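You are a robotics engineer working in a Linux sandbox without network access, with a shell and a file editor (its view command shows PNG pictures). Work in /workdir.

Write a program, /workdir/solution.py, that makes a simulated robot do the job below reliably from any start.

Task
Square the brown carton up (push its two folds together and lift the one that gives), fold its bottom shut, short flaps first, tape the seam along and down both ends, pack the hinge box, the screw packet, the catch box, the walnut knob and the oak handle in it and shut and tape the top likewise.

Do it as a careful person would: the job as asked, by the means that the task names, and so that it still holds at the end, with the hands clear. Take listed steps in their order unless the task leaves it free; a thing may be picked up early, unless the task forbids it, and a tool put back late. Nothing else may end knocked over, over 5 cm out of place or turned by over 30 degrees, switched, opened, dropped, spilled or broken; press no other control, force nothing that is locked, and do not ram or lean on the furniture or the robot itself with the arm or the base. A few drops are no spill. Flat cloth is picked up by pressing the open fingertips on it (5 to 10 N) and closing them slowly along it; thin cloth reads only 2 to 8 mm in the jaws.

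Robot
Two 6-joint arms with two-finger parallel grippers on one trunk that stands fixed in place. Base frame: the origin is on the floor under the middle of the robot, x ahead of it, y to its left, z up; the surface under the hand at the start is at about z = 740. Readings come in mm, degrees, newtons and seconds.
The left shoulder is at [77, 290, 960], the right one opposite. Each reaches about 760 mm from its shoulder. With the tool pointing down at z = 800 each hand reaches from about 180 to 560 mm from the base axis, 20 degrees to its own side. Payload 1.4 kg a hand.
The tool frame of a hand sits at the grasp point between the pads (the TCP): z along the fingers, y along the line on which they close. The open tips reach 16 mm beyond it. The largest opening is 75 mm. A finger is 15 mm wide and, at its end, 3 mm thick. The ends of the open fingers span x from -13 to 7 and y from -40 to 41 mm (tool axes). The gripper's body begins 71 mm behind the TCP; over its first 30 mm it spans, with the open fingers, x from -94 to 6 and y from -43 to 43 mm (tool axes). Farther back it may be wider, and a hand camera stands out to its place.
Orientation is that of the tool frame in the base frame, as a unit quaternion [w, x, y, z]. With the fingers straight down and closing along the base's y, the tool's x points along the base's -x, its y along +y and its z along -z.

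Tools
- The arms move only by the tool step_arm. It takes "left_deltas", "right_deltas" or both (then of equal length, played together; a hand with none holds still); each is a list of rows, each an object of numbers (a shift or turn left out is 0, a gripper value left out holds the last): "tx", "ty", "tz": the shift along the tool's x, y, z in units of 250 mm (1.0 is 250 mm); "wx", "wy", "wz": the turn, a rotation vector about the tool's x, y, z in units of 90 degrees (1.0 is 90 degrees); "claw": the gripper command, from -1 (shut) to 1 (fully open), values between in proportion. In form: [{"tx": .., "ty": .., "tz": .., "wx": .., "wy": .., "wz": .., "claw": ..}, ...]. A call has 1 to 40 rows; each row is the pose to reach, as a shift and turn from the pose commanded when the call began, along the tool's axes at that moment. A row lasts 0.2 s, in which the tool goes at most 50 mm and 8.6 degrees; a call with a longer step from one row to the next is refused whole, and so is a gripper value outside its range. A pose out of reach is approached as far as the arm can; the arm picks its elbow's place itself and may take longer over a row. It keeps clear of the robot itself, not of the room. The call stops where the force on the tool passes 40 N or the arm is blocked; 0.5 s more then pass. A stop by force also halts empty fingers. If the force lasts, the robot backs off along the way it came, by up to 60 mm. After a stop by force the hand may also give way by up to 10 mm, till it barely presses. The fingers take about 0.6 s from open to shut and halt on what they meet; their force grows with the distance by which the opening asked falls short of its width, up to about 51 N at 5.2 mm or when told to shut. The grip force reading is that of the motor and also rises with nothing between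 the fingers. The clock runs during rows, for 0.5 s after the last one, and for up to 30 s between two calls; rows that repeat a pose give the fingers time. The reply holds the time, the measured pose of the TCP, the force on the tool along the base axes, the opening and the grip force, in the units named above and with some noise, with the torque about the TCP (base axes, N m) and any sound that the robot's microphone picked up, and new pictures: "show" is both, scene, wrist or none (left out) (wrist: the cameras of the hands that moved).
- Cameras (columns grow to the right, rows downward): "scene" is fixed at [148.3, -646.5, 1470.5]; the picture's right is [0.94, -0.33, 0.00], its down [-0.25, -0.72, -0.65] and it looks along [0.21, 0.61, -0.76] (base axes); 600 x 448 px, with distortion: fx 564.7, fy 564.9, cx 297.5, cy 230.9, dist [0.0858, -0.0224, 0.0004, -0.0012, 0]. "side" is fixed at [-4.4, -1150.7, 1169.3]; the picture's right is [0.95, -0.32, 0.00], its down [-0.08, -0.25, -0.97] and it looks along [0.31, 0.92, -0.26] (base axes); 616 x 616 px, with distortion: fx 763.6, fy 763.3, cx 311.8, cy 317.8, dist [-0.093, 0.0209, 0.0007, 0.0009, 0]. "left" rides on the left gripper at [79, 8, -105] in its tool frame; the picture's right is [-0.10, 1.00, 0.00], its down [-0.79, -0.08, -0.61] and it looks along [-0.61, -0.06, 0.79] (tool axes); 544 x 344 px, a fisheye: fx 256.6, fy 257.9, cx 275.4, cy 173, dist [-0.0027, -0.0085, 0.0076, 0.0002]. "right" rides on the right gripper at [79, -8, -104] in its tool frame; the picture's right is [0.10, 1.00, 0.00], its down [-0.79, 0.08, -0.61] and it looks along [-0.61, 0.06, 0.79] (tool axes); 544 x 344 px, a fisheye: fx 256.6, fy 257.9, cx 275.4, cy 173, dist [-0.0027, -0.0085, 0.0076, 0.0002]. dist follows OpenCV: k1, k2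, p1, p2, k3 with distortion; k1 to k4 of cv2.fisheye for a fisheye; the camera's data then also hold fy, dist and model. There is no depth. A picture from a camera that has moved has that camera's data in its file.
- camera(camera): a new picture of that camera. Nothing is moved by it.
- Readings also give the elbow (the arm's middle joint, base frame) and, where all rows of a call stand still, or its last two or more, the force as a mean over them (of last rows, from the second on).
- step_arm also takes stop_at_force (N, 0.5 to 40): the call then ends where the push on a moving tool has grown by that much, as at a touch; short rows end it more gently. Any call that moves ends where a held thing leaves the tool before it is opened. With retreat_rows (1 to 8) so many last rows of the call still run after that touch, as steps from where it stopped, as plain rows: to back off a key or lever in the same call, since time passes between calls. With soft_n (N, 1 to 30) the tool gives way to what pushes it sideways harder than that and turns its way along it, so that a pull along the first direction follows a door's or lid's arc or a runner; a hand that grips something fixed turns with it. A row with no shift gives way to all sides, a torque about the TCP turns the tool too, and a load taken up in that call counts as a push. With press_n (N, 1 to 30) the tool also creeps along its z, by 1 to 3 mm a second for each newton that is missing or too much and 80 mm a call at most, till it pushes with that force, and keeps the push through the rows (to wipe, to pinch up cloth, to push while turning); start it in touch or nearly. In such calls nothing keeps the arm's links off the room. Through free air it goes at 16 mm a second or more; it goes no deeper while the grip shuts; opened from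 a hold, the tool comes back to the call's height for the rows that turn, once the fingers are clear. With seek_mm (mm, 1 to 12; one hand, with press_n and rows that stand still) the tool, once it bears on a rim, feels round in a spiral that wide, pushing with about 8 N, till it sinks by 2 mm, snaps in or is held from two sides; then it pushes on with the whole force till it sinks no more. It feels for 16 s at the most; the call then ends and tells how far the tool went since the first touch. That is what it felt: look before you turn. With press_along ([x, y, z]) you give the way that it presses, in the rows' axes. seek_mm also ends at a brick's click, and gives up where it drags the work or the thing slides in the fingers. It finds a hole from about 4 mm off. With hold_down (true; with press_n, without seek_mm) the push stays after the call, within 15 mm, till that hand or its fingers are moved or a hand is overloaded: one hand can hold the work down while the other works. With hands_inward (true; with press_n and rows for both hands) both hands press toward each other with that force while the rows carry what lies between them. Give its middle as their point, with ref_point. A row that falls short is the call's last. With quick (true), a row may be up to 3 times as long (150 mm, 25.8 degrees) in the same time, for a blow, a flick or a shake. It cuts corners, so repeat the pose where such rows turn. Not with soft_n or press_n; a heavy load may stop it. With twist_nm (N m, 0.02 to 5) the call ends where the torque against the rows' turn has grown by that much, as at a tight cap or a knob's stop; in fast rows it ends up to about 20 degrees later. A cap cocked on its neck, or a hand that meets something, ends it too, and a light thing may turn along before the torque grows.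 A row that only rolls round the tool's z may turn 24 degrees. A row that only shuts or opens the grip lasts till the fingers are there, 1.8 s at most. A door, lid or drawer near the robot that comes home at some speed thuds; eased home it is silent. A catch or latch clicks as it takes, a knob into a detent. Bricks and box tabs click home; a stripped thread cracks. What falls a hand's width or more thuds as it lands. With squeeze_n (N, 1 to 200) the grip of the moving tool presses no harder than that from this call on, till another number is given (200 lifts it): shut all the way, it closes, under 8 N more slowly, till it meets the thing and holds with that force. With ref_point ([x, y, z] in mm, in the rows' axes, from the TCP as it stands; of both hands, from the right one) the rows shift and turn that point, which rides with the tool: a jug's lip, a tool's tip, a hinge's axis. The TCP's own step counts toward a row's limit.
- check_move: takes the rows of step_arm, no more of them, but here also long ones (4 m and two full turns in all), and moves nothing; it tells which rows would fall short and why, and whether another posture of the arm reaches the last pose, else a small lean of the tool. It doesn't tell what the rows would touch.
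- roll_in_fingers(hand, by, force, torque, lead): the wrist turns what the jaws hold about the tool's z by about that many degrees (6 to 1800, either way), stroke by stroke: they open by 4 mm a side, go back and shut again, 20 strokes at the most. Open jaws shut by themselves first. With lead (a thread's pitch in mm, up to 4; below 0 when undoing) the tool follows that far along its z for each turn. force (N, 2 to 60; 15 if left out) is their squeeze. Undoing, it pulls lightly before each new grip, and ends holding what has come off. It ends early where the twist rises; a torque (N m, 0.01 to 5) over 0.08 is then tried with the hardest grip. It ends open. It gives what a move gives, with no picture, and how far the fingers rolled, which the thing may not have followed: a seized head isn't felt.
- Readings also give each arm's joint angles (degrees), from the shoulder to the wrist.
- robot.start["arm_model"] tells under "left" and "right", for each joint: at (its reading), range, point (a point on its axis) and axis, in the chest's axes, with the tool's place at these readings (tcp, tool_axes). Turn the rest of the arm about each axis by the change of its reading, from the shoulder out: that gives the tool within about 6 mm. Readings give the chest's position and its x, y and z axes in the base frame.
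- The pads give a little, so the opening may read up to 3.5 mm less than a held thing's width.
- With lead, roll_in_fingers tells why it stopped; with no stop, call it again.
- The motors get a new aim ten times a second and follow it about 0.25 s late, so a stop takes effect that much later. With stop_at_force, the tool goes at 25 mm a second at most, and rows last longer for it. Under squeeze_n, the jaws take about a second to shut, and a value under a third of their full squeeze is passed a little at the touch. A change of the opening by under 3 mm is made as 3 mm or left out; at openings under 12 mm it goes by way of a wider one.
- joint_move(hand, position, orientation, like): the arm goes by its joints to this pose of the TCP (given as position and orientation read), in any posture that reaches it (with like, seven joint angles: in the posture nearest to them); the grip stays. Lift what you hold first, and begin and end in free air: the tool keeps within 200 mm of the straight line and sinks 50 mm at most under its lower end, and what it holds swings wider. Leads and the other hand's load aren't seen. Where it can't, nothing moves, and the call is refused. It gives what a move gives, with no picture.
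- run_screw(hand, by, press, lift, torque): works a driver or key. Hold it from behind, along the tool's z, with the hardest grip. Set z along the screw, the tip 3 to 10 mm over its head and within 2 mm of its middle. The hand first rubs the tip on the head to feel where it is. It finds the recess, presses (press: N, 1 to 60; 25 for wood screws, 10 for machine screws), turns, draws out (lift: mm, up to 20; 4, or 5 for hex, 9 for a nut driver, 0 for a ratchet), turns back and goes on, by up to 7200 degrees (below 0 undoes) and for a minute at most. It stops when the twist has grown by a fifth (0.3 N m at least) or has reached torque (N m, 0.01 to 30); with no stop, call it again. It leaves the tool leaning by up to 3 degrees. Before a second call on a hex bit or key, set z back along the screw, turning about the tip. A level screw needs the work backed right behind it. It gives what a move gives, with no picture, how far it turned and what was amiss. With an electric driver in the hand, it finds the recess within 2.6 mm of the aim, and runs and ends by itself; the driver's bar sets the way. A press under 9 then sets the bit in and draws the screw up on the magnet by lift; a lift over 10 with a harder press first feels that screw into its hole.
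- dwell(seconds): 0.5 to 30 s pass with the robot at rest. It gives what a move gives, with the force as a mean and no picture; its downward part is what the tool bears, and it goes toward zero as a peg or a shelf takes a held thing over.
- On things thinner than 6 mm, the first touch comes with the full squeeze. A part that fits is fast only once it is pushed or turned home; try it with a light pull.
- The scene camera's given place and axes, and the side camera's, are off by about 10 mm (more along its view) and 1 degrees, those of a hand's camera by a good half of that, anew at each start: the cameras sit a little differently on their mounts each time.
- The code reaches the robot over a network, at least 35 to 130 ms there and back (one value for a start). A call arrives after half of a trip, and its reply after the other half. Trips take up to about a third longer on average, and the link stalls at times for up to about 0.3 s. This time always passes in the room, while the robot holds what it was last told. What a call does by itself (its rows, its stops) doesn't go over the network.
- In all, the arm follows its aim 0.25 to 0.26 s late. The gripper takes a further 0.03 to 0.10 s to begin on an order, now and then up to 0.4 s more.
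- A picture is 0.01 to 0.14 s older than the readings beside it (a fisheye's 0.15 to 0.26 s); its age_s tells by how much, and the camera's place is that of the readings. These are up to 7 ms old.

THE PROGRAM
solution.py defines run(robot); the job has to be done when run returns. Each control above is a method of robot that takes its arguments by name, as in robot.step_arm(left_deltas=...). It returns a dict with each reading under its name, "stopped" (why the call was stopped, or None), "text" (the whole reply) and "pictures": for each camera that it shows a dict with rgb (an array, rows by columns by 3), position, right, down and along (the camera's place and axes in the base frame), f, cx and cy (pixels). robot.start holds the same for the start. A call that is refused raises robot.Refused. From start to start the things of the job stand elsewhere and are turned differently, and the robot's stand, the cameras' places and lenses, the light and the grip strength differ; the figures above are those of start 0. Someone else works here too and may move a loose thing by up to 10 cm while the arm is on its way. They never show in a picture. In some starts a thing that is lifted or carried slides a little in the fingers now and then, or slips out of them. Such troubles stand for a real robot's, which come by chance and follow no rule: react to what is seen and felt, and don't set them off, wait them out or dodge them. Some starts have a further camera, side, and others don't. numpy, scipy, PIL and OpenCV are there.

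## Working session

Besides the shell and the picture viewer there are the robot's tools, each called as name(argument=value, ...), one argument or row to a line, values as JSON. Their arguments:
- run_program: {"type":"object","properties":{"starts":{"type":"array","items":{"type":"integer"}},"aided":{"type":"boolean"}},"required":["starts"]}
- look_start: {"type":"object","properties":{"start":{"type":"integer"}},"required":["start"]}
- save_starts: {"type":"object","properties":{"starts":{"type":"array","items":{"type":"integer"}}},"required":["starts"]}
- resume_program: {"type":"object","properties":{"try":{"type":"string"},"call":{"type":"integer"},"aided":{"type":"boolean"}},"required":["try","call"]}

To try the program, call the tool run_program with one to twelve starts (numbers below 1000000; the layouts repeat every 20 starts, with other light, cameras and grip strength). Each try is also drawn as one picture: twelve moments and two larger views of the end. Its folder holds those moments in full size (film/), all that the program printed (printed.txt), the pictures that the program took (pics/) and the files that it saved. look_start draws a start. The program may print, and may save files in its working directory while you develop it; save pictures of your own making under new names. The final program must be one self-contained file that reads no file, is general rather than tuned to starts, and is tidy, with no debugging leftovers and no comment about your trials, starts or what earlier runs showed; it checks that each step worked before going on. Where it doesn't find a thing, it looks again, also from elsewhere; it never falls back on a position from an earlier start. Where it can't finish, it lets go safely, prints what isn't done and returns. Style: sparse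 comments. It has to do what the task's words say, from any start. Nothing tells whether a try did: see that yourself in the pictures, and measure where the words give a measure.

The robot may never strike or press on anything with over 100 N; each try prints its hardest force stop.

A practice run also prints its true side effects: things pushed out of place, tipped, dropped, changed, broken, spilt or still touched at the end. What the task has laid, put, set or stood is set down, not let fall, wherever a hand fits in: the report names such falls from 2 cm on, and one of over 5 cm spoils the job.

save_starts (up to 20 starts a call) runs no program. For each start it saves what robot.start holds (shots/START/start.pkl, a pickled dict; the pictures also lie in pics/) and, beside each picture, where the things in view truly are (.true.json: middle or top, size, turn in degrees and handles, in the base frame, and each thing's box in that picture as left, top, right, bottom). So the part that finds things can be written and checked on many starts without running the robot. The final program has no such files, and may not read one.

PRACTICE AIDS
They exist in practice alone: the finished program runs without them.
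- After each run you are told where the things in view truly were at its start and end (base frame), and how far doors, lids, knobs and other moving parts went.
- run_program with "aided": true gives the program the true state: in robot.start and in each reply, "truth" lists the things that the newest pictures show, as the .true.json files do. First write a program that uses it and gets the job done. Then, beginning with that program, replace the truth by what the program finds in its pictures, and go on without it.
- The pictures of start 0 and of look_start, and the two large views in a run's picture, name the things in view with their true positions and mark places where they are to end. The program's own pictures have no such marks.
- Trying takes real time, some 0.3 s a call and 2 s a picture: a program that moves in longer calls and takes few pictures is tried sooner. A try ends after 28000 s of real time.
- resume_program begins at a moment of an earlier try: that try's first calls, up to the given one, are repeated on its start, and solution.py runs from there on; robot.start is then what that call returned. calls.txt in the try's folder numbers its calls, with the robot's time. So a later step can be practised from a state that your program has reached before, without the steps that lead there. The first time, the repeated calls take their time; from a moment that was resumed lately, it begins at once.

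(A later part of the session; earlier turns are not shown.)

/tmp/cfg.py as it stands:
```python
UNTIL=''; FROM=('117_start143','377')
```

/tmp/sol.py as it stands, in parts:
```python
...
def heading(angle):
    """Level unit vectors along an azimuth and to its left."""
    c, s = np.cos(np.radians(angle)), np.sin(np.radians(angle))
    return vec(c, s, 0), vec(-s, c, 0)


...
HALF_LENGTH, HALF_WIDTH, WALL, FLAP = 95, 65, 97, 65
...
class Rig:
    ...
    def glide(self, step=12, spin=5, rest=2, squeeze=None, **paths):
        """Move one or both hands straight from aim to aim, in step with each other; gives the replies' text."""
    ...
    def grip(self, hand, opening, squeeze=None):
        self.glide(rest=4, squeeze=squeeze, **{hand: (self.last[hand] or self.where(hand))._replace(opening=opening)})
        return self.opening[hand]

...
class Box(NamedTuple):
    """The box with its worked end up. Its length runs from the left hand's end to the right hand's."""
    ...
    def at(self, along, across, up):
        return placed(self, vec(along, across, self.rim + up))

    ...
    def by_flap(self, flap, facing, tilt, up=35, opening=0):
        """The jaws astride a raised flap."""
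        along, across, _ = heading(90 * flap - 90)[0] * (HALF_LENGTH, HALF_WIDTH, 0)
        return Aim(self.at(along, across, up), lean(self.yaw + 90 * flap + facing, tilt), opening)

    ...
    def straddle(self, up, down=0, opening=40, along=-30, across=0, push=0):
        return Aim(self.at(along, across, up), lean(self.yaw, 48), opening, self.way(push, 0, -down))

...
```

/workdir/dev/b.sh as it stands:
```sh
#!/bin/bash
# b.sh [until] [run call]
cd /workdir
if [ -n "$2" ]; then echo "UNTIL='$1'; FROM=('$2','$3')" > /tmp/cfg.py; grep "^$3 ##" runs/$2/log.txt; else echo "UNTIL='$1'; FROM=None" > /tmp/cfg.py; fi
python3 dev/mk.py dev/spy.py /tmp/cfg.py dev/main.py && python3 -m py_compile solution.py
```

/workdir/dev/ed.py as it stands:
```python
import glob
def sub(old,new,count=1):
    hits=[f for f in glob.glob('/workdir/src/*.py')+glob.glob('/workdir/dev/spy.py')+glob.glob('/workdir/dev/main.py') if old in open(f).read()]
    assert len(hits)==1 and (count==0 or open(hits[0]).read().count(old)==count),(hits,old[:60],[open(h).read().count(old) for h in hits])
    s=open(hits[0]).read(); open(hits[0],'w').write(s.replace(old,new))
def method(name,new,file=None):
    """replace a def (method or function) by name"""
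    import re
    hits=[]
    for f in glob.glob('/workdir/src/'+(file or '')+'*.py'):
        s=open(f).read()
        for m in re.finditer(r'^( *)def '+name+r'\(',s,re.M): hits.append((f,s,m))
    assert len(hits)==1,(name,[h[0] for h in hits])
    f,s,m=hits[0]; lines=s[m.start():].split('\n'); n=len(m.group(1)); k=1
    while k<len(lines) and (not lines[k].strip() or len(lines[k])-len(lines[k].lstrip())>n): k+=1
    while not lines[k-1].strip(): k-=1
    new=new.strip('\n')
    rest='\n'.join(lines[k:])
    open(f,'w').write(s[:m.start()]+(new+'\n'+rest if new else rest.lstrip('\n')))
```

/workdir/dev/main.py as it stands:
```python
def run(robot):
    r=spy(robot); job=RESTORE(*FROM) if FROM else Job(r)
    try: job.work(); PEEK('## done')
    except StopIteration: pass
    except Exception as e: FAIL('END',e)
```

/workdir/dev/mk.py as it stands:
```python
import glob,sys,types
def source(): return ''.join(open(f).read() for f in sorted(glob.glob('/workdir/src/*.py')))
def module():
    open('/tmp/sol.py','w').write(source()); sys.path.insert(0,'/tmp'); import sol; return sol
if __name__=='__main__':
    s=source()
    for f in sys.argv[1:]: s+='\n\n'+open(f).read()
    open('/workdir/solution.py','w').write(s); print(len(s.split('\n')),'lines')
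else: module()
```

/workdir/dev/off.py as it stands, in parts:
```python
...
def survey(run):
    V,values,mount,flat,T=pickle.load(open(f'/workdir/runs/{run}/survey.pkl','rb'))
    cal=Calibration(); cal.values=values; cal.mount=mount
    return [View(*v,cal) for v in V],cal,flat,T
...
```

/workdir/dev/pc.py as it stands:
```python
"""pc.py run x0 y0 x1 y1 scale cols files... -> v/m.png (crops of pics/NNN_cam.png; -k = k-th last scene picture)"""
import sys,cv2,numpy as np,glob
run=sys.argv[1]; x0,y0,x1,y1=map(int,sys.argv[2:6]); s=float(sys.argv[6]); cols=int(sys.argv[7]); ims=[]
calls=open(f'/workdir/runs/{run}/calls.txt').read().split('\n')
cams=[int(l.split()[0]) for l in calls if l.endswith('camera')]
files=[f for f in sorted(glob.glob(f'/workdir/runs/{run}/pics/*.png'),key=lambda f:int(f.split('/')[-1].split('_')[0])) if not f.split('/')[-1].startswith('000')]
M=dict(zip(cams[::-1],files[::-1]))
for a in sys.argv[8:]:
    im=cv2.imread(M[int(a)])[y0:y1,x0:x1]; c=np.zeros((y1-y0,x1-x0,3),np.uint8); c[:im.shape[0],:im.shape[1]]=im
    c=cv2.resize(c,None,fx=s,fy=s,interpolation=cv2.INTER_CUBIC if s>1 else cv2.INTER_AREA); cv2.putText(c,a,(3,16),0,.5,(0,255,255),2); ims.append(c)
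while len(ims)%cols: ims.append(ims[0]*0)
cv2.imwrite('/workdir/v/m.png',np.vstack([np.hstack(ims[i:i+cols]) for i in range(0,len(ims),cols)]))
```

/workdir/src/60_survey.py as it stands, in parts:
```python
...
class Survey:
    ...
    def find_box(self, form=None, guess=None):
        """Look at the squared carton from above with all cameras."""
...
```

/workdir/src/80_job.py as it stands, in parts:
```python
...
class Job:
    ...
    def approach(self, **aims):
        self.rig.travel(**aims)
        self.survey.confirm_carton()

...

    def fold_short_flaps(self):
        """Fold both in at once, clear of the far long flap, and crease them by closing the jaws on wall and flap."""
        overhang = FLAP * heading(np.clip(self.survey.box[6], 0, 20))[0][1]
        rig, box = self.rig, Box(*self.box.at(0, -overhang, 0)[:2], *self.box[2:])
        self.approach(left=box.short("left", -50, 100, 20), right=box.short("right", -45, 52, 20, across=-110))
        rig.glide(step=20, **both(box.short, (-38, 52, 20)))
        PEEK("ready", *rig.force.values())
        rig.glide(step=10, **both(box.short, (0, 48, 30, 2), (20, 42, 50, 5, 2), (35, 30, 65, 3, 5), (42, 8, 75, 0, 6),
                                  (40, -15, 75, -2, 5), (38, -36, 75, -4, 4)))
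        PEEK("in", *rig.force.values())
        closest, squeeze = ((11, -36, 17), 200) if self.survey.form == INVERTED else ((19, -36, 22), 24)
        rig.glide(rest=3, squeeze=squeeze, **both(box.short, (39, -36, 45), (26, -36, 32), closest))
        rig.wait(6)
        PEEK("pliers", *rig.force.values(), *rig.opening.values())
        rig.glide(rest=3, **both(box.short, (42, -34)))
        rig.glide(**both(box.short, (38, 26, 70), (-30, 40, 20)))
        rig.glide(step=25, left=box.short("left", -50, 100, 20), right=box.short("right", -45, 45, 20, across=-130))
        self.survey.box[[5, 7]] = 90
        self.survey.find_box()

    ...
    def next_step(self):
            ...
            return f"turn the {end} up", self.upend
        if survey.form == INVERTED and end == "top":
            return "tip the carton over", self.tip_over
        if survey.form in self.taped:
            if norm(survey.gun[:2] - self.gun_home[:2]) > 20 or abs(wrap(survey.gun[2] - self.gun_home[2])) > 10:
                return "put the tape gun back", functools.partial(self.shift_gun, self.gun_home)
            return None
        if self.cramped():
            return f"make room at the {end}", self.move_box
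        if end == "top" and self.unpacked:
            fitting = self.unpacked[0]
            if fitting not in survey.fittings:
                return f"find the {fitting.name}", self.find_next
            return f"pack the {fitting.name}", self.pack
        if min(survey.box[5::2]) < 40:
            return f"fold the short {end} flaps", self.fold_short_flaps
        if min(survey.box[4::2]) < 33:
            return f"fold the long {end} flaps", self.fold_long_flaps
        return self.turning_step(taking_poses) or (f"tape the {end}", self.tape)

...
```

resume_program(
  try="117_start143",
  call=377,
)

```text
start 143: the program ran to its end; ended at 1471 s after 255 calls; force stops 7, the hardest at 47 N; side effects: none; picture: runs/118_start143/film.png
truly, at the start (base frame, mm): brown carton middle [397.0, -117.0, 742.0], turned -92.0 degrees; hinge box middle [420.0, 314.0, 761.0], turned 48.0 degrees; brown carton inside top [354.0, -115.0, 808.0], turned -92.0 degrees; screw packet middle [499.0, 263.0, 763.0], turned 59.0 degrees; catch box middle [436.0, 181.0, 759.0], turned 52.0 degrees; walnut knob middle [353.0, 226.0, 765.0], turned -36.0 degrees; oak handle middle [342.0, 129.0, 760.0], turned -30.0 degrees; brown carton left bottom flap middle [320.0, -84.0, 748.0], turned to 0.0 degrees (shut 90.0, open 0.0); brown carton front bottom flap middle [315.0, -114.0, 742.0], turned to 0.0 degrees (shut 90.0, open 0.0); fittings board middle [404.0, 214.0, 744.0], turned -36.0 degrees; brown carton left wall middle [397.0, -87.0, 748.0], turned to 2.0 degrees (shut 90.0, open 0.0); brown carton back bottom flap middle [311.0, -244.0, 750.0], turned to 0.0 degrees (shut 90.0, open 0.0); brown carton right bottom flap middle [314.0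, -274.0, 744.0], turned to -0.0 degrees (shut 90.0, open 0.0); brown carton back wall middle [393.0, -246.0, 750.0], turned to 178.0 degrees (shut 90.0, open 0.0); brown carton left top flap middle [475.0, -89.0, 748.0], turned to 0.0 degrees (shut 90.0, open 0.0); brown carton front top flap middle [478.0, -119.0, 742.0], turned to 0.0 degrees (shut 90.0, open 0.0)
truly, at the end (base frame, mm): brown carton middle [486.0, -84.0, 790.0], turned -49.0 degrees; hinge box middle [568.0, -76.0, 761.0], turned 44.0 degrees; brown carton inside top [435.0, -128.0, 748.0], turned -49.0 degrees; screw packet middle [455.0, -115.0, 759.0], turned 55.0 degrees; catch box middle [392.0, -91.0, 758.0], turned 37.0 degrees; walnut knob middle [412.0, -169.0, 761.0], turned 18.0 degrees; oak handle middle [417.0, -111.0, 755.0], turned 60.0 degrees; brown carton left top flap middle [375.0, -57.0, 867.0], turned to 1.5 degrees (shut 90.0, open 0.0); brown carton back top flap middle [388.0, -177.0, 871.0], turned to -1.3 degrees (shut 90.0, open 0.0); brown carton front top flap middle [479.0, -91.0, 870.0], turned to 16.8 degrees (shut 90.0, open 0.0); brown carton right top flap middle [500.0, -203.0, 867.0], turned to 1.4 degrees (shut 90.0, open 0.0); brown carton left wall middle [374.0, -57.0, 790.0], turned to 87.0 degrees (shut 90.0, open 0.0); brown carton back wall middle [389.0, -176.0, 790.0], turned to 93.0 degrees (shut 90.0, open 0.0); brown carton left bottom flap middle [397.0, -81.0, 746.0], turned to 89.9 degrees (shut 90.0, open 0.0); brown carton right wall middle [500.0, -204.0, 790.0], turned to 87.0 degrees (shut 90.0, open 0.0); brown carton front bottom flap middle [461.0, -106.0, 742.0], turned to 90.2 degrees (shut 90.0, open 0.0)
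truly, parts that move: brown carton left bottom flap turns from 90 (shut) to 0 (open) degrees: 0 at the start, 0 to 165.6 on the way, 89.9 at the end; brown carton front bottom flap turns from 90 (shut) to 0 (open) degrees: 0 at the start, -1.5 to 90.7 on the way, 90.2 at the end; brown carton left wall turns from 90 (shut) to 0 (open) degrees: 2 at the start, 2 to 135 on the way, 87 at the end; brown carton back bottom flap turns from 90 (shut) to 0 (open) degrees: 0 at the start, -25.3 to 90.7 on the way, 90.2 at the end; brown carton right bottom flap turns from 90 (shut) to 0 (open) degrees: -0 at the start, -0 to 166 on the way, 95.5 at the end; brown carton back wall turns from 90 (shut) to 0 (open) degrees: 178 at the start, 45 to 178 on the way, 93 at the end; brown carton left top flap turns from 90 (shut) to 0 (open) degrees: 0 at the start, -3 to 4.1 on the way, 1.5 at the end; brown carton front top flap turns from 90 (shut) to 0 (open) degrees: 0 at the start, -14.9 to 37.2 on the way, 16.8 at the end
FAILED 386 fold the short top flaps a move ended early: stopped in row 18 (right hand): the forc
FAILED 432 fold the short top flaps a move ended early: stopped in row 19 (right hand): the forc
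FAILED 456 fold the short top flaps a move ended early: stopped in row 18 (right hand): the forc
FAILED 502 fold the short top flaps a move ended early: stopped in row 19 (right hand): the forc
FAILED 526 fold the short top flaps a move ended early: stopped in row 16 (right hand): the forc
FAILED 572 fold the short top flaps a move ended early: stopped in row 16 (right hand): the forc
FAILED 618 fold the short top flaps a move ended early: stopped in row 19 (right hand): the forc
FAILED 632 END could not fold the short top flaps
```

```bash
cd /workdir; cat > /tmp/e.py <<'E'
from ed import *
sub('''    def fold_short_flaps(self):
        """Fold both in at once, clear of the far long flap, and crease them by closing the jaws on wall and flap."""
        overhang = FLAP * heading(np.clip(self.survey.box[6], 0, 20))[0][1]
        rig, box = self.rig, Box(*self.box.at(0, -overhang, 0)[:2], *self.box[2:])
''','''    def open_long_flap(self):
        """Bend back one that leans into the short flaps' way, while the right hand holds the box."""
        rig, box, side = self.rig, self.box, np.sign(self.survey.box[6] - self.survey.box[4])
        above = box.by_flap(1, 0, 15, 95, 50)
        self.approach(left=box.straddle(100, 0, 0), right=above)
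        rig.glide(left=box.straddle(42, 0, 0), right=box.by_flap(1, 0, 15, opening=50))
        rig.grip("right", 0, 25)
        rig.glide(step=8, left=[box.straddle(up, 0, 0, across=side * out) for out, up in ((90, 42), (50, 50), (40, 100))])
        rig.grip("right", 50)
        rig.glide(right=above)
        self.survey.find_box()

    def fold_short_flaps(self):
        """Fold both in at once, and crease them by closing the jaws on wall and flap."""
        rig, box = self.rig, self.box
''')
sub('''            return f"make room at the {end}", self.move_box
''','''            return f"make room at the {end}", self.move_box
        if max(survey.box[5::2]) < 20 and max(survey.box[4::2]) > 6:
            return f"open a long {end} flap", self.open_long_flap
''')
E
dev/py /tmp/e.py; dev/b.sh "fold the long top" 117_start143 377; awk '$1>=185 && $1<=253' runs/117_start146/log.txt | cut -c1-220
```

```text
377 ## fold the short top flaps 1357
2339 lines
185 room to work 4.98
185 ## tape the bottom 617
188 gun [ 476. -485.   32.    0.] 0.82 1.24 True 
190 gun held 21.80 [ 1.5 -0.7  0.4]
190 low way (195, 335, -400) 17.18
195 still there 0.77 0.75
199 press [-24.4   2.4   6.6] [-0.5  0.6 18.6] [112.4   0.9 -45.8] [ 5.6  0.5 -4.4] 90
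202   > heard: rip
202 press [-24.4   2.4   6.4] [-1.   0.8 18.2] [100.2   1.2 -45.9] [ 5.7 -1.7 -4.8] 89
203   > heard: rip
203 wall [-24.4   2.4   6.3] [ 0.3  0.7 18.1] [98.3  0.2 -7.3] [ 4.9 -0.3 -5.3] 90
205   > heard: rip, rip
205 top [-24.6   2.5   6.1] [ 0.9  0.4 17.2] [43.9  1.3 14.8] [ 1.9 -0.2  9. ] 76
208   > heard: rip
208 seam [21.3  3.4 14.4] -0.78
209   > heard: rip
209 seam [-12.8   1.1  13.5] -3.14
210   > heard: rip
210 seam [-45.4   1.6  13.3] -3.88
211 seam [-75.9   1.7  13. ] -5.01
211 passed [ 5.  49.9  7.4] [-0.6 -0.2 15.4] [-75.9   1.7  13. ] [ 1.6 -0.8  5.4] 44
218   > heard: snap
218 down [43.1  5.2  4.3] [ 0.2 -0.2 18.7] [-108.1   -2.3  -45.8] [-6.3 -0.2 -2.6] 33
225 low way (195, 335, -400) 18.15
232 gun laid 1 [-2.1  0.  -1.5]
235 ## check the bottom tape 911
240 box [ 392.7 -145.5  -37.4   -0.    90.    90.    90.    90. ] 0.74  
244 tape [ 0.2 -0.5  8.7 11.9 81.3 91.  97.4 38. ]
252 tape [  0.2  -0.5   8.7  11.9 100.1 110.2 117.9  38. ]
252 room to work -1.69
252 workplace Box(x=390, y=-140, yaw=-44, rim=162) 18.67
252 ## make room at the bottom 944
252 workplace Box(x=390, y=-140, yaw=-44, rim=162) 18.67
252 bear ((60, 0), 10) ((60, 0), 9)
```

resume_program(
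  try="117_start143",
  call=377,
)

```text
start 143: the program ran to its end; ended at 1026 s after 58 calls; force stops 0; side effects: none; picture: runs/119_start143/film.png
truly, at the start (base frame, mm): brown carton middle [397.0, -117.0, 742.0], turned -92.0 degrees; hinge box middle [420.0, 314.0, 761.0], turned 48.0 degrees; brown carton inside top [354.0, -115.0, 808.0], turned -92.0 degrees; screw packet middle [499.0, 263.0, 763.0], turned 59.0 degrees; catch box middle [436.0, 181.0, 759.0], turned 52.0 degrees; walnut knob middle [353.0, 226.0, 765.0], turned -36.0 degrees; oak handle middle [342.0, 129.0, 760.0], turned -30.0 degrees; brown carton left bottom flap middle [320.0, -84.0, 748.0], turned to 0.0 degrees (shut 90.0, open 0.0); brown carton front bottom flap middle [315.0, -114.0, 742.0], turned to 0.0 degrees (shut 90.0, open 0.0); fittings board middle [404.0, 214.0, 744.0], turned -36.0 degrees; brown carton left wall middle [397.0, -87.0, 748.0], turned to 2.0 degrees (shut 90.0, open 0.0); brown carton back bottom flap middle [311.0, -244.0, 750.0], turned to 0.0 degrees (shut 90.0, open 0.0); brown carton right bottom flap middle [314.0, -274.0, 744.0], turned to -0.0 degrees (shut 90.0, open 0.0); brown carton back wall middle [393.0, -246.0, 750.0], turned to 178.0 degrees (shut 90.0, open 0.0); brown carton left top flap middle [475.0, -89.0, 748.0], turned to 0.0 degrees (shut 90.0, open 0.0); brown carton front top flap middle [478.0, -119.0, 742.0], turned to 0.0 degrees (shut 90.0, open 0.0)
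truly, at the end (base frame, mm): brown carton middle [489.0, -86.0, 790.0], turned -48.0 degrees; hinge box middle [568.0, -76.0, 761.0], turned 44.0 degrees; brown carton inside top [440.0, -130.0, 748.0], turned -48.0 degrees; screw packet middle [456.0, -120.0, 759.0], turned 53.0 degrees; catch box middle [395.0, -100.0, 759.0], turned 39.0 degrees; walnut knob middle [419.0, -170.0, 761.0], turned 24.0 degrees; oak handle middle [416.0, -117.0, 763.0], turned 53.0 degrees; brown carton back top flap middle [394.0, -180.0, 871.0], turned to -1.2 degrees (shut 90.0, open 0.0); brown carton left top flap middle [400.0, -84.0, 832.0], turned to 94.5 degrees (shut 90.0, open 0.0); brown carton front top flap middle [490.0, -85.0, 871.0], turned to -0.9 degrees (shut 90.0, open 0.0); brown carton left wall middle [377.0, -61.0, 790.0], turned to 87.0 degrees (shut 90.0, open 0.0); brown carton right top flap middle [483.0, -181.0, 832.0], turned to 93.1 degrees (shut 90.0, open 0.0); brown carton back wall middle [394.0, -180.0, 790.0], turned to 93.0 degrees (shut 90.0, open 0.0); brown carton left bottom flap middle [400.0, -84.0, 746.0], turned to 90.2 degrees (shut 90.0, open 0.0); brown carton right wall middle [507.0, -205.0, 790.0], turned to 87.0 degrees (shut 90.0, open 0.0); brown carton back bottom flap middle [419.0, -158.0, 742.0], turned to 90.4 degrees (shut 90.0, open 0.0)
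truly, parts that move: brown carton left bottom flap turns from 90 (shut) to 0 (open) degrees: 0 at the start, 0 to 92.3 on the way, 90.2 at the end; brown carton front bottom flap turns from 90 (shut) to 0 (open) degrees: 0 at the start, 0 to 90.4 on the way, 90.3 at the end; brown carton left wall turns from 90 (shut) to 0 (open) degrees: 2 at the start, 2 to 87 on the way, 87 at the end; brown carton back bottom flap turns from 90 (shut) to 0 (open) degrees: 0 at the start, 0 to 90.5 on the way, 90.4 at the end; brown carton right bottom flap turns from 90 (shut) to 0 (open) degrees: -0 at the start, -0 to 95.8 on the way, 95.7 at the end; brown carton back wall turns from 90 (shut) to 0 (open) degrees: 178 at the start, 93 to 178 on the way, 93 at the end; brown carton left top flap turns from 90 (shut) to 0 (open) degrees: 0 at the start, -1.4 to 157.9 on the way, 94.5 at the end; brown carton front top flap turns from 90 (shut) to 0 (open) degrees: 0 at the start, -1 to 16.7 on the way, -0.9 at the end
```

```bash
cd /workdir; cut -c1-200 runs/119_start143/log.txt; grep -n "camera" runs/117_start146/calls.txt | awk -F'[: ]+' '{printf "%s ",$2}' | cut -c300-700; python3 dev/pc.py 117_start146 0 0 544 344 0.75 3 237 239 242 244 322 324
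```

```text
377 room to work 13.35
377 ## open a long top flap 0
383 still there 0.88 0.82
393 box [ 437.9 -101.   -50.5    0.9   -3.3   -0.8   -3.3   -0.1] 0.97  
393 room to work -8.82
393 workplace Box(x=430, y=-140, yaw=-44, rim=99) 22.23
393 ## make room at the top 74
393 workplace Box(x=430, y=-140, yaw=-44, rim=99) 22.23
393 bear ((60, 0), 11) ((60, 0), 9)
400 still there 0.74 0.72
415 box [ 437.2 -138.4  -47.8    1.5   -4.8    0.8   -5.5   -2.3] 0.96  
415 room to work 11.59
415 ## fold the short top flaps 175
423 still there 0.89 0.89
424 ready [0.3 0.2 1.1] [3.5 1.  0.5]
425 in [-0.3 -2.1  3.6] [-1.7  2.4  2.3]
427 pliers [-1.1  0.5  0.8] [ 1.7 -0.7  0.9] 22.50 22.50
435 box [ 439.4 -139.5  -47.5    2.5   -2.2   90.    -4.6   90. ] 0.95  
435 room to work 11.40
435 ## fold the long top flaps 273
 273 274 277 282 283 284 317 319 320 322 324 329 330 331 343 345 346 349 350 351 360 362 363 366 371 372 373 381 383 384 387 389 391 393 395 397 399 401 403 405 408 413 414 415 423 425 426 429 434 435 436 444 446 447 450 455 456 457 467 469 470 473 478 479 480 488 490 491 496 497 498 507 509 510 514 515 516 521 523 524 527 532 533 534 570 572 573 575 577 579 
```

View /workdir/v/m.png

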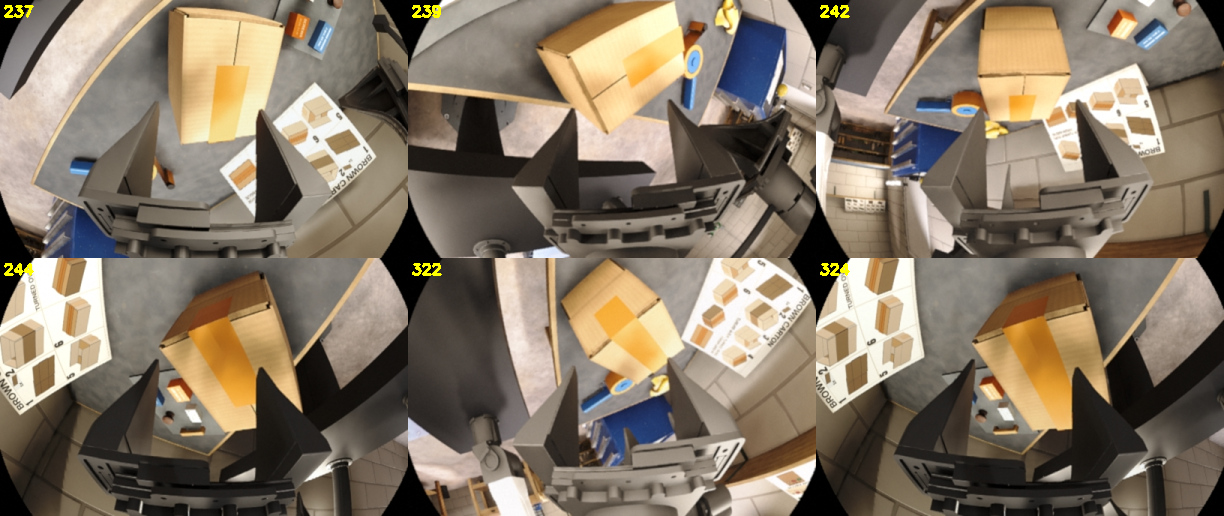

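View /workdir/runs/119_start143/film.png

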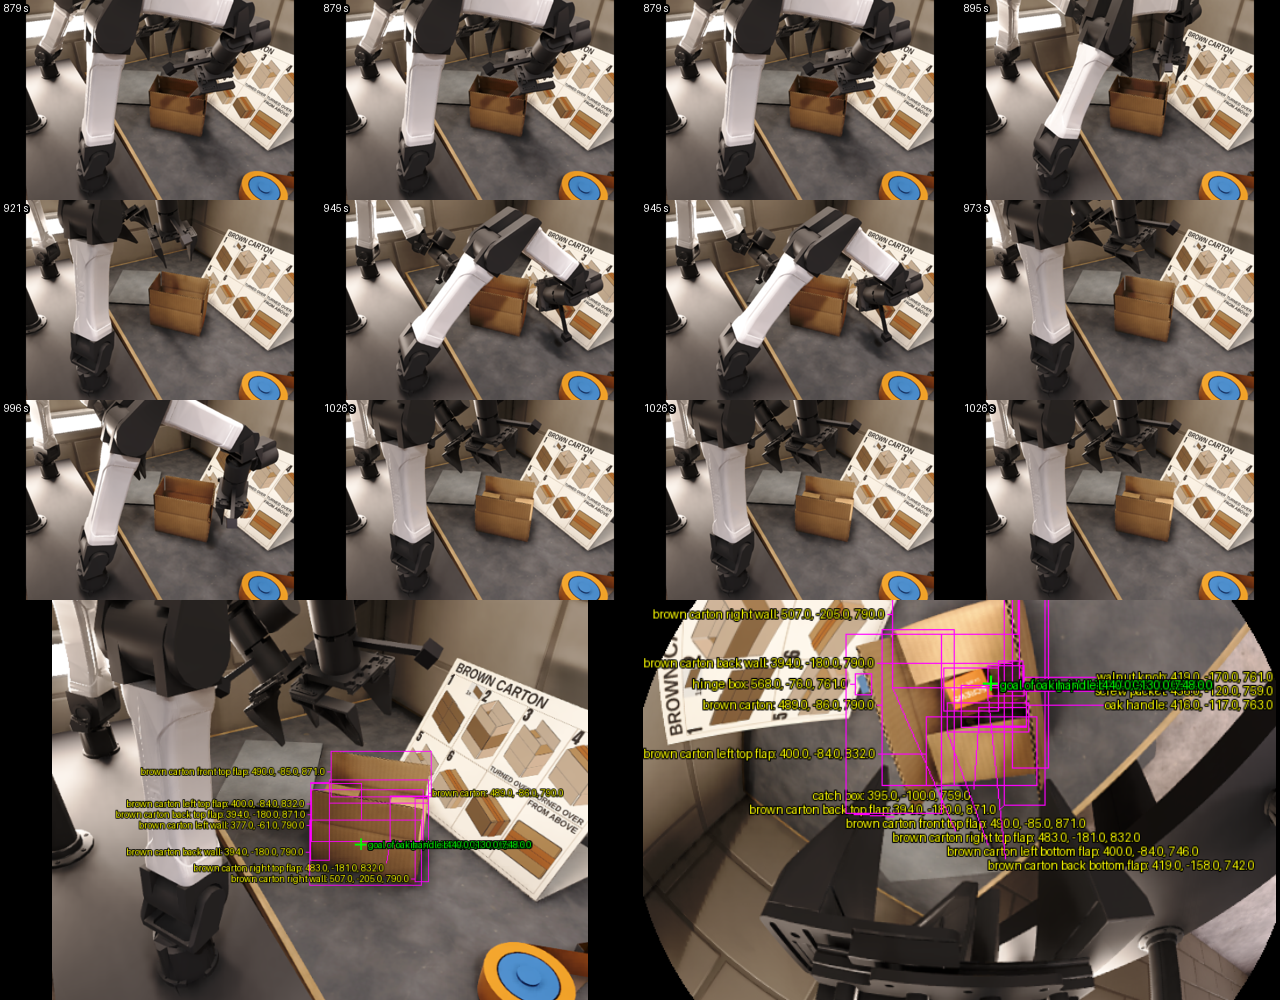

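```bash
cd /workdir; cat > /tmp/e.py <<'E'
from ed import *
sub("((90, 42), (50, 50), (40, 100))","((95, 42), (50, 50), (40, 100))")
E
dev/py /tmp/e.py; cat dev/dry.py; cat src/50_rig.py
```

```text
import sys; sys.path.insert(0,'/workdir/dev')
from fake import *
old=pickle.load(open('/workdir/dev/first.pkl','rb'))
GUN={0:(329,-476,-7),1:(438,-567,22),2:(519,-542,-1),3:(406,-487,-2),4:(340,-502,-18),5:(525,-449,9),6:(471,-483,24),7:(69,-518,-21),8:(443,-552,20),9:(443,-380,16),10:(459,-599,1),11:(516,-573,-15),12:(450,-476,18),15:(415,-527,-14),16:(389,-448,-3),17:(382,-483,-13),18:(512,-515,3),13:(580,-549,7),14:(382,-508,-1),19:(444,-561,-16)}
out=[]
def L(*a):
    if a[0] in os.environ.get('K','workplace').split(','): out.append(' '.join(f'{x:.0f}' if isinstance(x,float) else str(tuple(x)[:3]) if isinstance(x,Box) else str(x.round()) if isinstance(x,np.ndarray) else str(x)[:5] if isinstance(x,str) else str(x) for x in a))
import traceback
def FAIL(n,e): out.append(f'FAILED {n} {e} {[(f.name,f.lineno) for f in traceback.extract_tb(e.__traceback__)][1:4]}'); raise Failed('x')
sol.FAIL=FAIL; sol.MARK=lambda *a:None; Survey.tape_seen=lambda s,b:(True,True)
sol.LOG=L; sol.TAPE=sol.ITEMS=sol.PEEK=lambda *a:None
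Rig.settle=lambda s,force=3,**a:(s.glide(**a),a)[1]
Rig.look=lambda s,n,l=None: View(n,l,s.joints,dict(s.opening),s.calibration) if l else None
g0=Rig.grip
def grip(s,h,o,sq=None):
    s.robot.least[h]=0 if o else 22 if sq!=15 else s.robot.job.unpacked[0].size[1]; return g0(s,h,o,sq)
Rig.grip=grip
def find_box(s,form=None,guess=None):
    if form: s.expect(form,guess)
    s.all_views(placed(s.box,90*Z)); s.expect(s.form,s.box,4)
Survey.find_box=find_box; Survey.find_flat=lambda s:s.flat; Survey.find_gun=lambda s:s.gun
Survey.confirm_fitting=lambda s,f,st:st; Survey.confirm_carton=Survey.match_fitting=lambda *a:True
sol.match_gun=lambda v,n,*a:(n,1,1)
l0=Job.lift_fold; Job.lift_fold=lambda *a:l0(*a) or True
h0=Job.hold_flaps_down
def hfd(s):
    try: h0(s)
    except Failed as e:
        if 'lie flat' not in str(e): raise
Job.hold_flaps_down=hfd
Job.roller=lambda s:s.box.local(s.rig.last['right'].point)-(9,0,0)
def find_again(s,f):
    a=s.rig.last['left']; out.append('askew '+f.name); s.fittings[f]=np.r_[a.backed(-45).point[:2],azimuth(a.axes[:,1])-90,8]; return f
Survey.find_again=find_again
def mkjob(i):
    r=Fake(start(i)[0]); J=r.job=Job(r); r.least=dict.fromkeys(HANDS,0); S=J.survey; S.flat,_,_,J.rig.calibration.values,T=old[i]; S.map_room([J.rig.look(n,r.start['pictures'][n]) for n in('scene','right','left')]); J.rig.calibration.values=np.zeros(30)
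    S.gun=vec(*GUN.get(i%20,(430,-520,5)),0); J.rig.room['gun']=gun_solids(S.gun)
    for F in FITTINGS: st=S.fittings[F]=vec(*T[F.name]['centre'][:2],T[F.name]['yaw'],8); J.rig.room[F.name]=[bounds(st,F.shape(st))]
    J.rig.room['board']=[solid(s,-62,62,-62,62,0,8) for s in S.fittings.values()]
    return J,r
if __name__=='__main__':
  for i in map(int,sys.argv[1:]):
    t=time.time(); J,r=mkjob(i); out.clear()
    try:
        n=''; J.work()
    except Failed as e:
        import traceback; out.append(f'FAILED {n} {e} {[(f.name,f.lineno) for f in traceback.extract_tb(e.__traceback__)][1:4]}')
    print(i,round(time.time()-t),'s',r.n,r.rows,'|',' | '.join(out).replace('. ',' ').replace('.]',']').replace('  ',' '))


# ---------------------------------------------------------------- moving the arms

class Aim(NamedTuple):
    """Where a point of the tool (the fingertips, or `at` in tool axes) truly is to be, and how hard it pushes."""

    point: np.ndarray
    axes: np.ndarray
    opening: float
    push: np.ndarray = np.zeros(3)
    at: np.ndarray = TIP * Z

    @property
    def tcp(self):
        return self.point - self.axes @ self.at

    def moved(self, shift):
        return self._replace(point=self.point + shift, push=0 * Z)

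    def backed(self, distance):
        return self.moved(-distance * self.axes[:, 2])


class Load(NamedTuple):
    """What a hand holds: its width in the jaws, its weight and centre, and spheres that cover it (tool axes)."""

    width: float
    weight: float = 0
    centre: np.ndarray = np.zeros(3)
    balls: np.ndarray = np.zeros((0, 4))


def turn_between(a, b):
    return np.degrees(Rotation.from_matrix(b @ a.T).as_rotvec())


class Rig:
    """The two arms, commanded in true coordinates and kept clear of known obstacles."""

    def __init__(self, robot):
        self.robot = robot
        self.calibration = Calibration()
        self.pose, self.joints, self.opening, self.force = {}, {}, {}, {}
        self.read(robot.start)
        self.command = dict(self.pose)
        self.asked = dict(self.opening)
        self.last = dict.fromkeys(HANDS)
        self.load = dict.fromkeys(HANDS)
        self.adrift = set()
        self.random = np.random.default_rng(0)
        self.room = {"table": [solid(0 * Z, -2e3, 2e3, -2e3, 2e3, -500, 0)],
                     "body": [solid(0 * Z, -300, 169, -460, 460, -500, 124), solid(0 * Z, -70, -17, -28, 28, 0, 900)]}

    def read(self, reply):
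        for hand in HANDS:
            if hand + "_position" in reply:
                w, *xyz = reply[hand + "_orientation"]
                self.pose[hand] = vec(*reply[hand + "_position"]), Rotation.from_quat([*xyz, w]).as_matrix()
                self.joints[hand] = inverse(hand, *self.pose[hand])
                self.opening[hand] = reply[hand + "_opening"]
                self.force[hand] = vec(*reply[hand + "_wrist_force"])

    def look(self, name, lens=None):
        lens = lens or self.robot.camera(camera=name)["pictures"][name]
        return View(name, lens, self.joints, dict(self.opening), self.calibration)

    def wait(self, seconds):
        self.read(self.robot.dwell(seconds=seconds))

    def posture(self, hand, aim):
        return inverse(hand, aim.tcp - self.calibration.arm(hand)[1], aim.axes)

    def aim_at(self, hand, q, opening):
        p, R = forward(hand, q)
        return Aim(p + self.calibration.arm(hand)[1] + TIP * R[:, 2], R, opening)

    def where(self, hand, at=TIP * Z):
        """The hand's true pose, from the readings."""
        q = self.joints[hand]
        lag = q - inverse(hand, *self.command[hand])
        outer = np.sign(lag) * np.maximum(abs(lag) - 0.3, 0) / SERVO_GIVE
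        aim = self.aim_at(hand, q + self.calibration.arm(hand)[0] + sag(hand, q, outer), self.asked[hand])
        return aim._replace(point=aim.tcp + aim.axes @ at, at=at)

    def servo_angles(self, hand, aim, load):
        """The joint angles to ask for so that the soft arm ends at the aim."""
        q = self.posture(hand, aim)
        outer = torques(hand, q, aim.point, -aim.push) if aim.push.any() else 0
        if load:
            outer = outer + torques(hand, q, aim.tcp + aim.axes @ load.centre, -load.weight * Z)
        return q - self.calibration.arm(hand)[0] - sag(hand, q, outer) - SERVO_GIVE * outer

    def order(self, hand, aim):
        q = self.servo_angles(hand, aim, self.load[hand])
        if joint_margin(q) < -4:
            raise Failed(f"a pose is out of the {hand} arm's reach")
        return forward(hand, np.clip(q, LIMITS[0] + 4.2, LIMITS[1] - 4.2))

    def glide(self, step=12, spin=5, rest=2, squeeze=None, **paths):
        """Move one or both hands straight from aim to aim, in step with each other; gives the replies' text."""
        paths = {hand: [path] if isinstance(path, Aim) else path for hand, path in paths.items()}
        tracks = {hand: [] for hand in paths}
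        now = {hand: self.last[hand] or self.where(hand) for hand in paths}
        for leg in zip(*paths.values()):
            rows = 1
            for hand, aim in zip(paths, leg):
                (p0, R0), (p1, R1) = (tracks[hand] or [self.command[hand]])[-1][:2], self.order(hand, aim)
                rows = max(rows, int(np.ceil(max(norm(p1 - p0) / step, norm(turn_between(R0, R1)) / spin))))
            for hand, aim in zip(paths, leg):
                old = now[hand]
                start, swing = old.tcp + old.axes @ aim.at, turn_between(old.axes, aim.axes)
                for t in np.arange(1, rows + 1) / rows:
                    between = aim._replace(point=start + t * (aim.point - start), axes=turn_by(t * swing) @ old.axes,
                                           push=old.push + t * (aim.push - old.push))
                    tracks[hand].append((*self.order(hand, between), aim.opening))
                now[hand] = aim
        self.last.update(dict.fromkeys(paths))
        text = self.play({hand: track + track[-1:] * rest for hand, track in tracks.items()}, squeeze)
        self.last.update(now)
        return text

    def play(self, tracks, squeeze=None):
        """Run rows of poses and openings. A stop for a thing that left the fingers counts only if the load is gone."""
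        text = ""
        while any(tracks.values()):
            tracks = self.bridged(tracks)
            heard, stop = self.send({hand: track[:40] for hand, track in tracks.items()}, squeeze)
            text, done = text + heard, 40
            if stop:
                if "left the tool" not in stop:
                    raise Failed(f"a move ended early: {stop}")
                self.send({hand: [(*self.pose[hand], self.asked[hand])] * 5 for hand in tracks if self.load[hand]})
                done = int(re.search(r"\d+", stop + " 40").group())
            tracks = {hand: track[done:] or track[-1:] * bool(stop) for hand, track in tracks.items()}
        return text

    def bridged(self, tracks):
        """The tracks, led into by short steps from the poses last commanded."""
        gaps = {hand: (track[0][0] - self.command[hand][0], turn_between(self.command[hand][1], track[0][1]))
                for hand, track in tracks.items()}
        count = 1 + int(max(max(norm(shift) / 44, norm(swing) / 8) for shift, swing in gaps.values()))
        return {hand: [(self.command[hand][0] + t * shift, turn_by(t * swing) @ self.command[hand][1], tracks[hand][0][2])
                       for t in np.arange(1, count) / count] + tracks[hand] for hand, (shift, swing) in gaps.items()}

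    def send(self, tracks, squeeze=None):
        if not tracks:
            return "", None
        arguments = {"squeeze_n": squeeze} if squeeze else {}
        for hand, track in tracks.items():
            p0, R0 = self.command[hand]
            rows = [np.r_[R0.T @ (p - p0) / 250, R0.T @ turn_between(R0, R) / 90, np.clip(width / 37.5 - 1, -1, 1)]
                    for p, R, width in track]
            arguments[hand + "_deltas"] = [dict(zip("tx ty tz wx wy wz claw".split(), row.tolist())) for row in rows]
        try:
            reply = self.robot.step_arm(**arguments)
        except self.robot.Refused as refusal:
            raise Failed(f"a move was refused: {refusal}") from None
        self.read(reply)
        stop = reply["stopped"] or ("out of reach" if "short by" in reply["text"] else None)
        for hand, track in tracks.items():
            *self.command[hand], self.asked[hand] = track[-1]
        for hand in HANDS if reply["stopped"] else tracks if stop else ():
            self.command[hand], self.last[hand] = self.pose[hand], None
            self.adrift.add(hand)
        for hand, load in self.load.items():
            if load and self.opening[hand] < 0.4 * load.width:
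                self.load[hand] = None
                raise Slipped(f"what the {hand} hand held slipped out")
        return reply["text"], stop

    def grip(self, hand, opening, squeeze=None):
        self.glide(rest=4, squeeze=squeeze, **{hand: (self.last[hand] or self.where(hand))._replace(opening=opening)})
        return self.opening[hand]

    def release(self, hand, opening):
        self.load[hand] = None
        self.grip(hand, opening)

    def settle(self, force=3, **aims):
        """Lower the hands till they bear on something; gives the aims at those heights."""
        for _ in range(8):
            self.glide(step=5, **{hand: aim._replace(push=-force * Z) for hand, aim in aims.items()})
            drops = {hand: aim.point[2] - self.where(hand, aim.at).point[2] for hand, aim in aims.items()}
            aims = {hand: aim.moved(-drops[hand] * Z) for hand, aim in aims.items()}
            if max(drops.values()) < 1:
                return aims
        raise Failed("no surface was felt")

    def spheres(self, hand, q, opening, load=None):
        centres, radii = balls(hand, q, opening), BALL_RADII
        if load:
            p, R = forward(hand, q)
            centres, radii = np.vstack([p + load.balls[:, :3] @ R.T, centres]), np.r_[load.balls[:, 3], radii]
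        return centres + self.calibration.arm(hand)[1], radii

    def obstacles(self, *without):
        return [part for name, parts in self.room.items() if name not in without for part in parts]

    def clearance(self, hand, q, opening, solids, load=None, other=None):
        centres, radii = self.spheres(hand, q, opening, load)
        own = norm(centres[:-10, None] - centres[-5:]) - radii[:-10, None] - radii[-5:]
        gaps = distances(centres[:-3], solids)
        if other is not None:
            gaps = np.minimum(gaps, (norm(centres[:-3, None] - other[0]) - other[1]).min(axis=1) - 6)
        return min((gaps - radii[:-3]).min(), own.min() + 6)

    def ease(self, hand, aim, solids, load=None, other=None):
        """Room to spare at an aim and its command, in mm, a degree short of a joint's limit counting as 2 mm."""
        asked = self.servo_angles(hand, aim, load)
        spare = 2 * (joint_margin(asked) - 4)
        if spare < -30:
            return spare
        guard = distances(balls(hand, asked, aim.opening), self.room["body"]) - BALL_RADII
        return min(spare, guard[:-3].min(), self.clearance(hand, self.posture(hand, aim), aim.opening, solids, load, other))

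    def other_arm(self, hand):
        other = HANDS[hand == "left"]
        return self.spheres(other, self.posture(other, self.where(other)), self.opening[other], self.load[other])

    def route(self, hand, goal, opening):
        """Joint waypoints to a posture that keep clear of the room and the other arm."""
        start, solids, other = self.posture(hand, self.where(hand)), self.obstacles(), self.other_arm(hand)
        lever = vec(8, 8, 7, 4, 4, 3)

        def gap(q):
            return self.clearance(hand, q, opening, solids, self.load[hand], other)

        ends = [(start, gap(start) - 2), (goal, gap(goal) - 2)]

        def free(a, b):
            count = int(norm((b - a) * lever) / 14) + 2
            for t in self.random.permutation(np.arange(1, count + 1)) / count:
                q = a + t * (b - a)
                if gap(q) < min(16, *[room + 0.1 * norm((q - end) * lever) for end, room in ends]):
                    return False
            return True

        def nearby(q, reach):
            change = reach * (self.random.normal(size=6) * vec(1, 0.7, 0.7, 1, 1, 1) - vec(0, 1, 0.3, 0.5, 0, 0))
            return np.clip(q + change, LIMITS[0] + 10, LIMITS[1] - 10)

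        if free(start, goal):
            return [start, goal]
        onward, back = [[start]], [[goal]]
        for attempt in range(900):
            grown, facing = (onward, back) if attempt % 2 else (back, onward)
            branch = grown[self.random.integers(len(grown)) if attempt > 120 else 0]
            q = nearby(branch[-1], min(3 + attempt / 8, self.random.uniform(4, 25)))
            if free(branch[-1], q):
                grown.append(branch + [q])
                for twig in sorted(facing, key=lambda twig: norm((twig[-1] - q) * lever))[:6]:
                    if free(q, twig[-1]):
                        way = grown[-1] + twig[::-1]
                        return way if attempt % 2 else way[::-1]
        raise Failed(f"no clear way for the {hand} arm")

    def travel(self, **aims):
        """Take each hand through free air to its aim, one after the other."""
        for hand, aim in aims.items():
            if aim.opening < self.asked[hand] - 30:
                self.grip(hand, aim.opening)
            way = self.route(hand, self.posture(hand, aim), max(aim.opening, self.opening[hand]))
            postures = [a + t * (b - a) for a, b in zip(way, way[1:])
                        for t in np.linspace(0, 1, int(abs(b - a).max() / 9) + 2)[1:]]
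            path = [self.aim_at(hand, q, aim.opening) for q in postures[:-1]] + [aim]
            self.glide(step=30 if self.load[hand] else 42, spin=7.5, rest=3, **{hand: path})
            if hand in self.adrift:
                self.anchor(hand)

    def anchor(self, hand):
        """After a move that ended early, make the commanded pose known again."""
        p, R = self.command[hand]
        x, y, z, w = Rotation.from_matrix(R).as_quat().tolist()
        try:
            self.read(self.robot.joint_move(hand=hand, position=p.tolist(), orientation=[w, x, y, z]))
            self.adrift.discard(hand)
        except self.robot.Refused:
            pass
```

```bash
cd /workdir; python3 - <<'E'
import cv2,numpy as np,glob
ims=[cv2.resize(cv2.imread(f'shots/{s}/pics/000_{c}.png'),(544,380)) for s in (7,27) for c in ('scene','right')]
cv2.imwrite('v/m.png',np.vstack([np.hstack(ims[:2]),np.hstack(ims[2:])]))
E
cut -c1-200 runs/116_start7/log.txt | head -60
```

```text
cut: runs/116_start7/log.txt: No such file or directory
```

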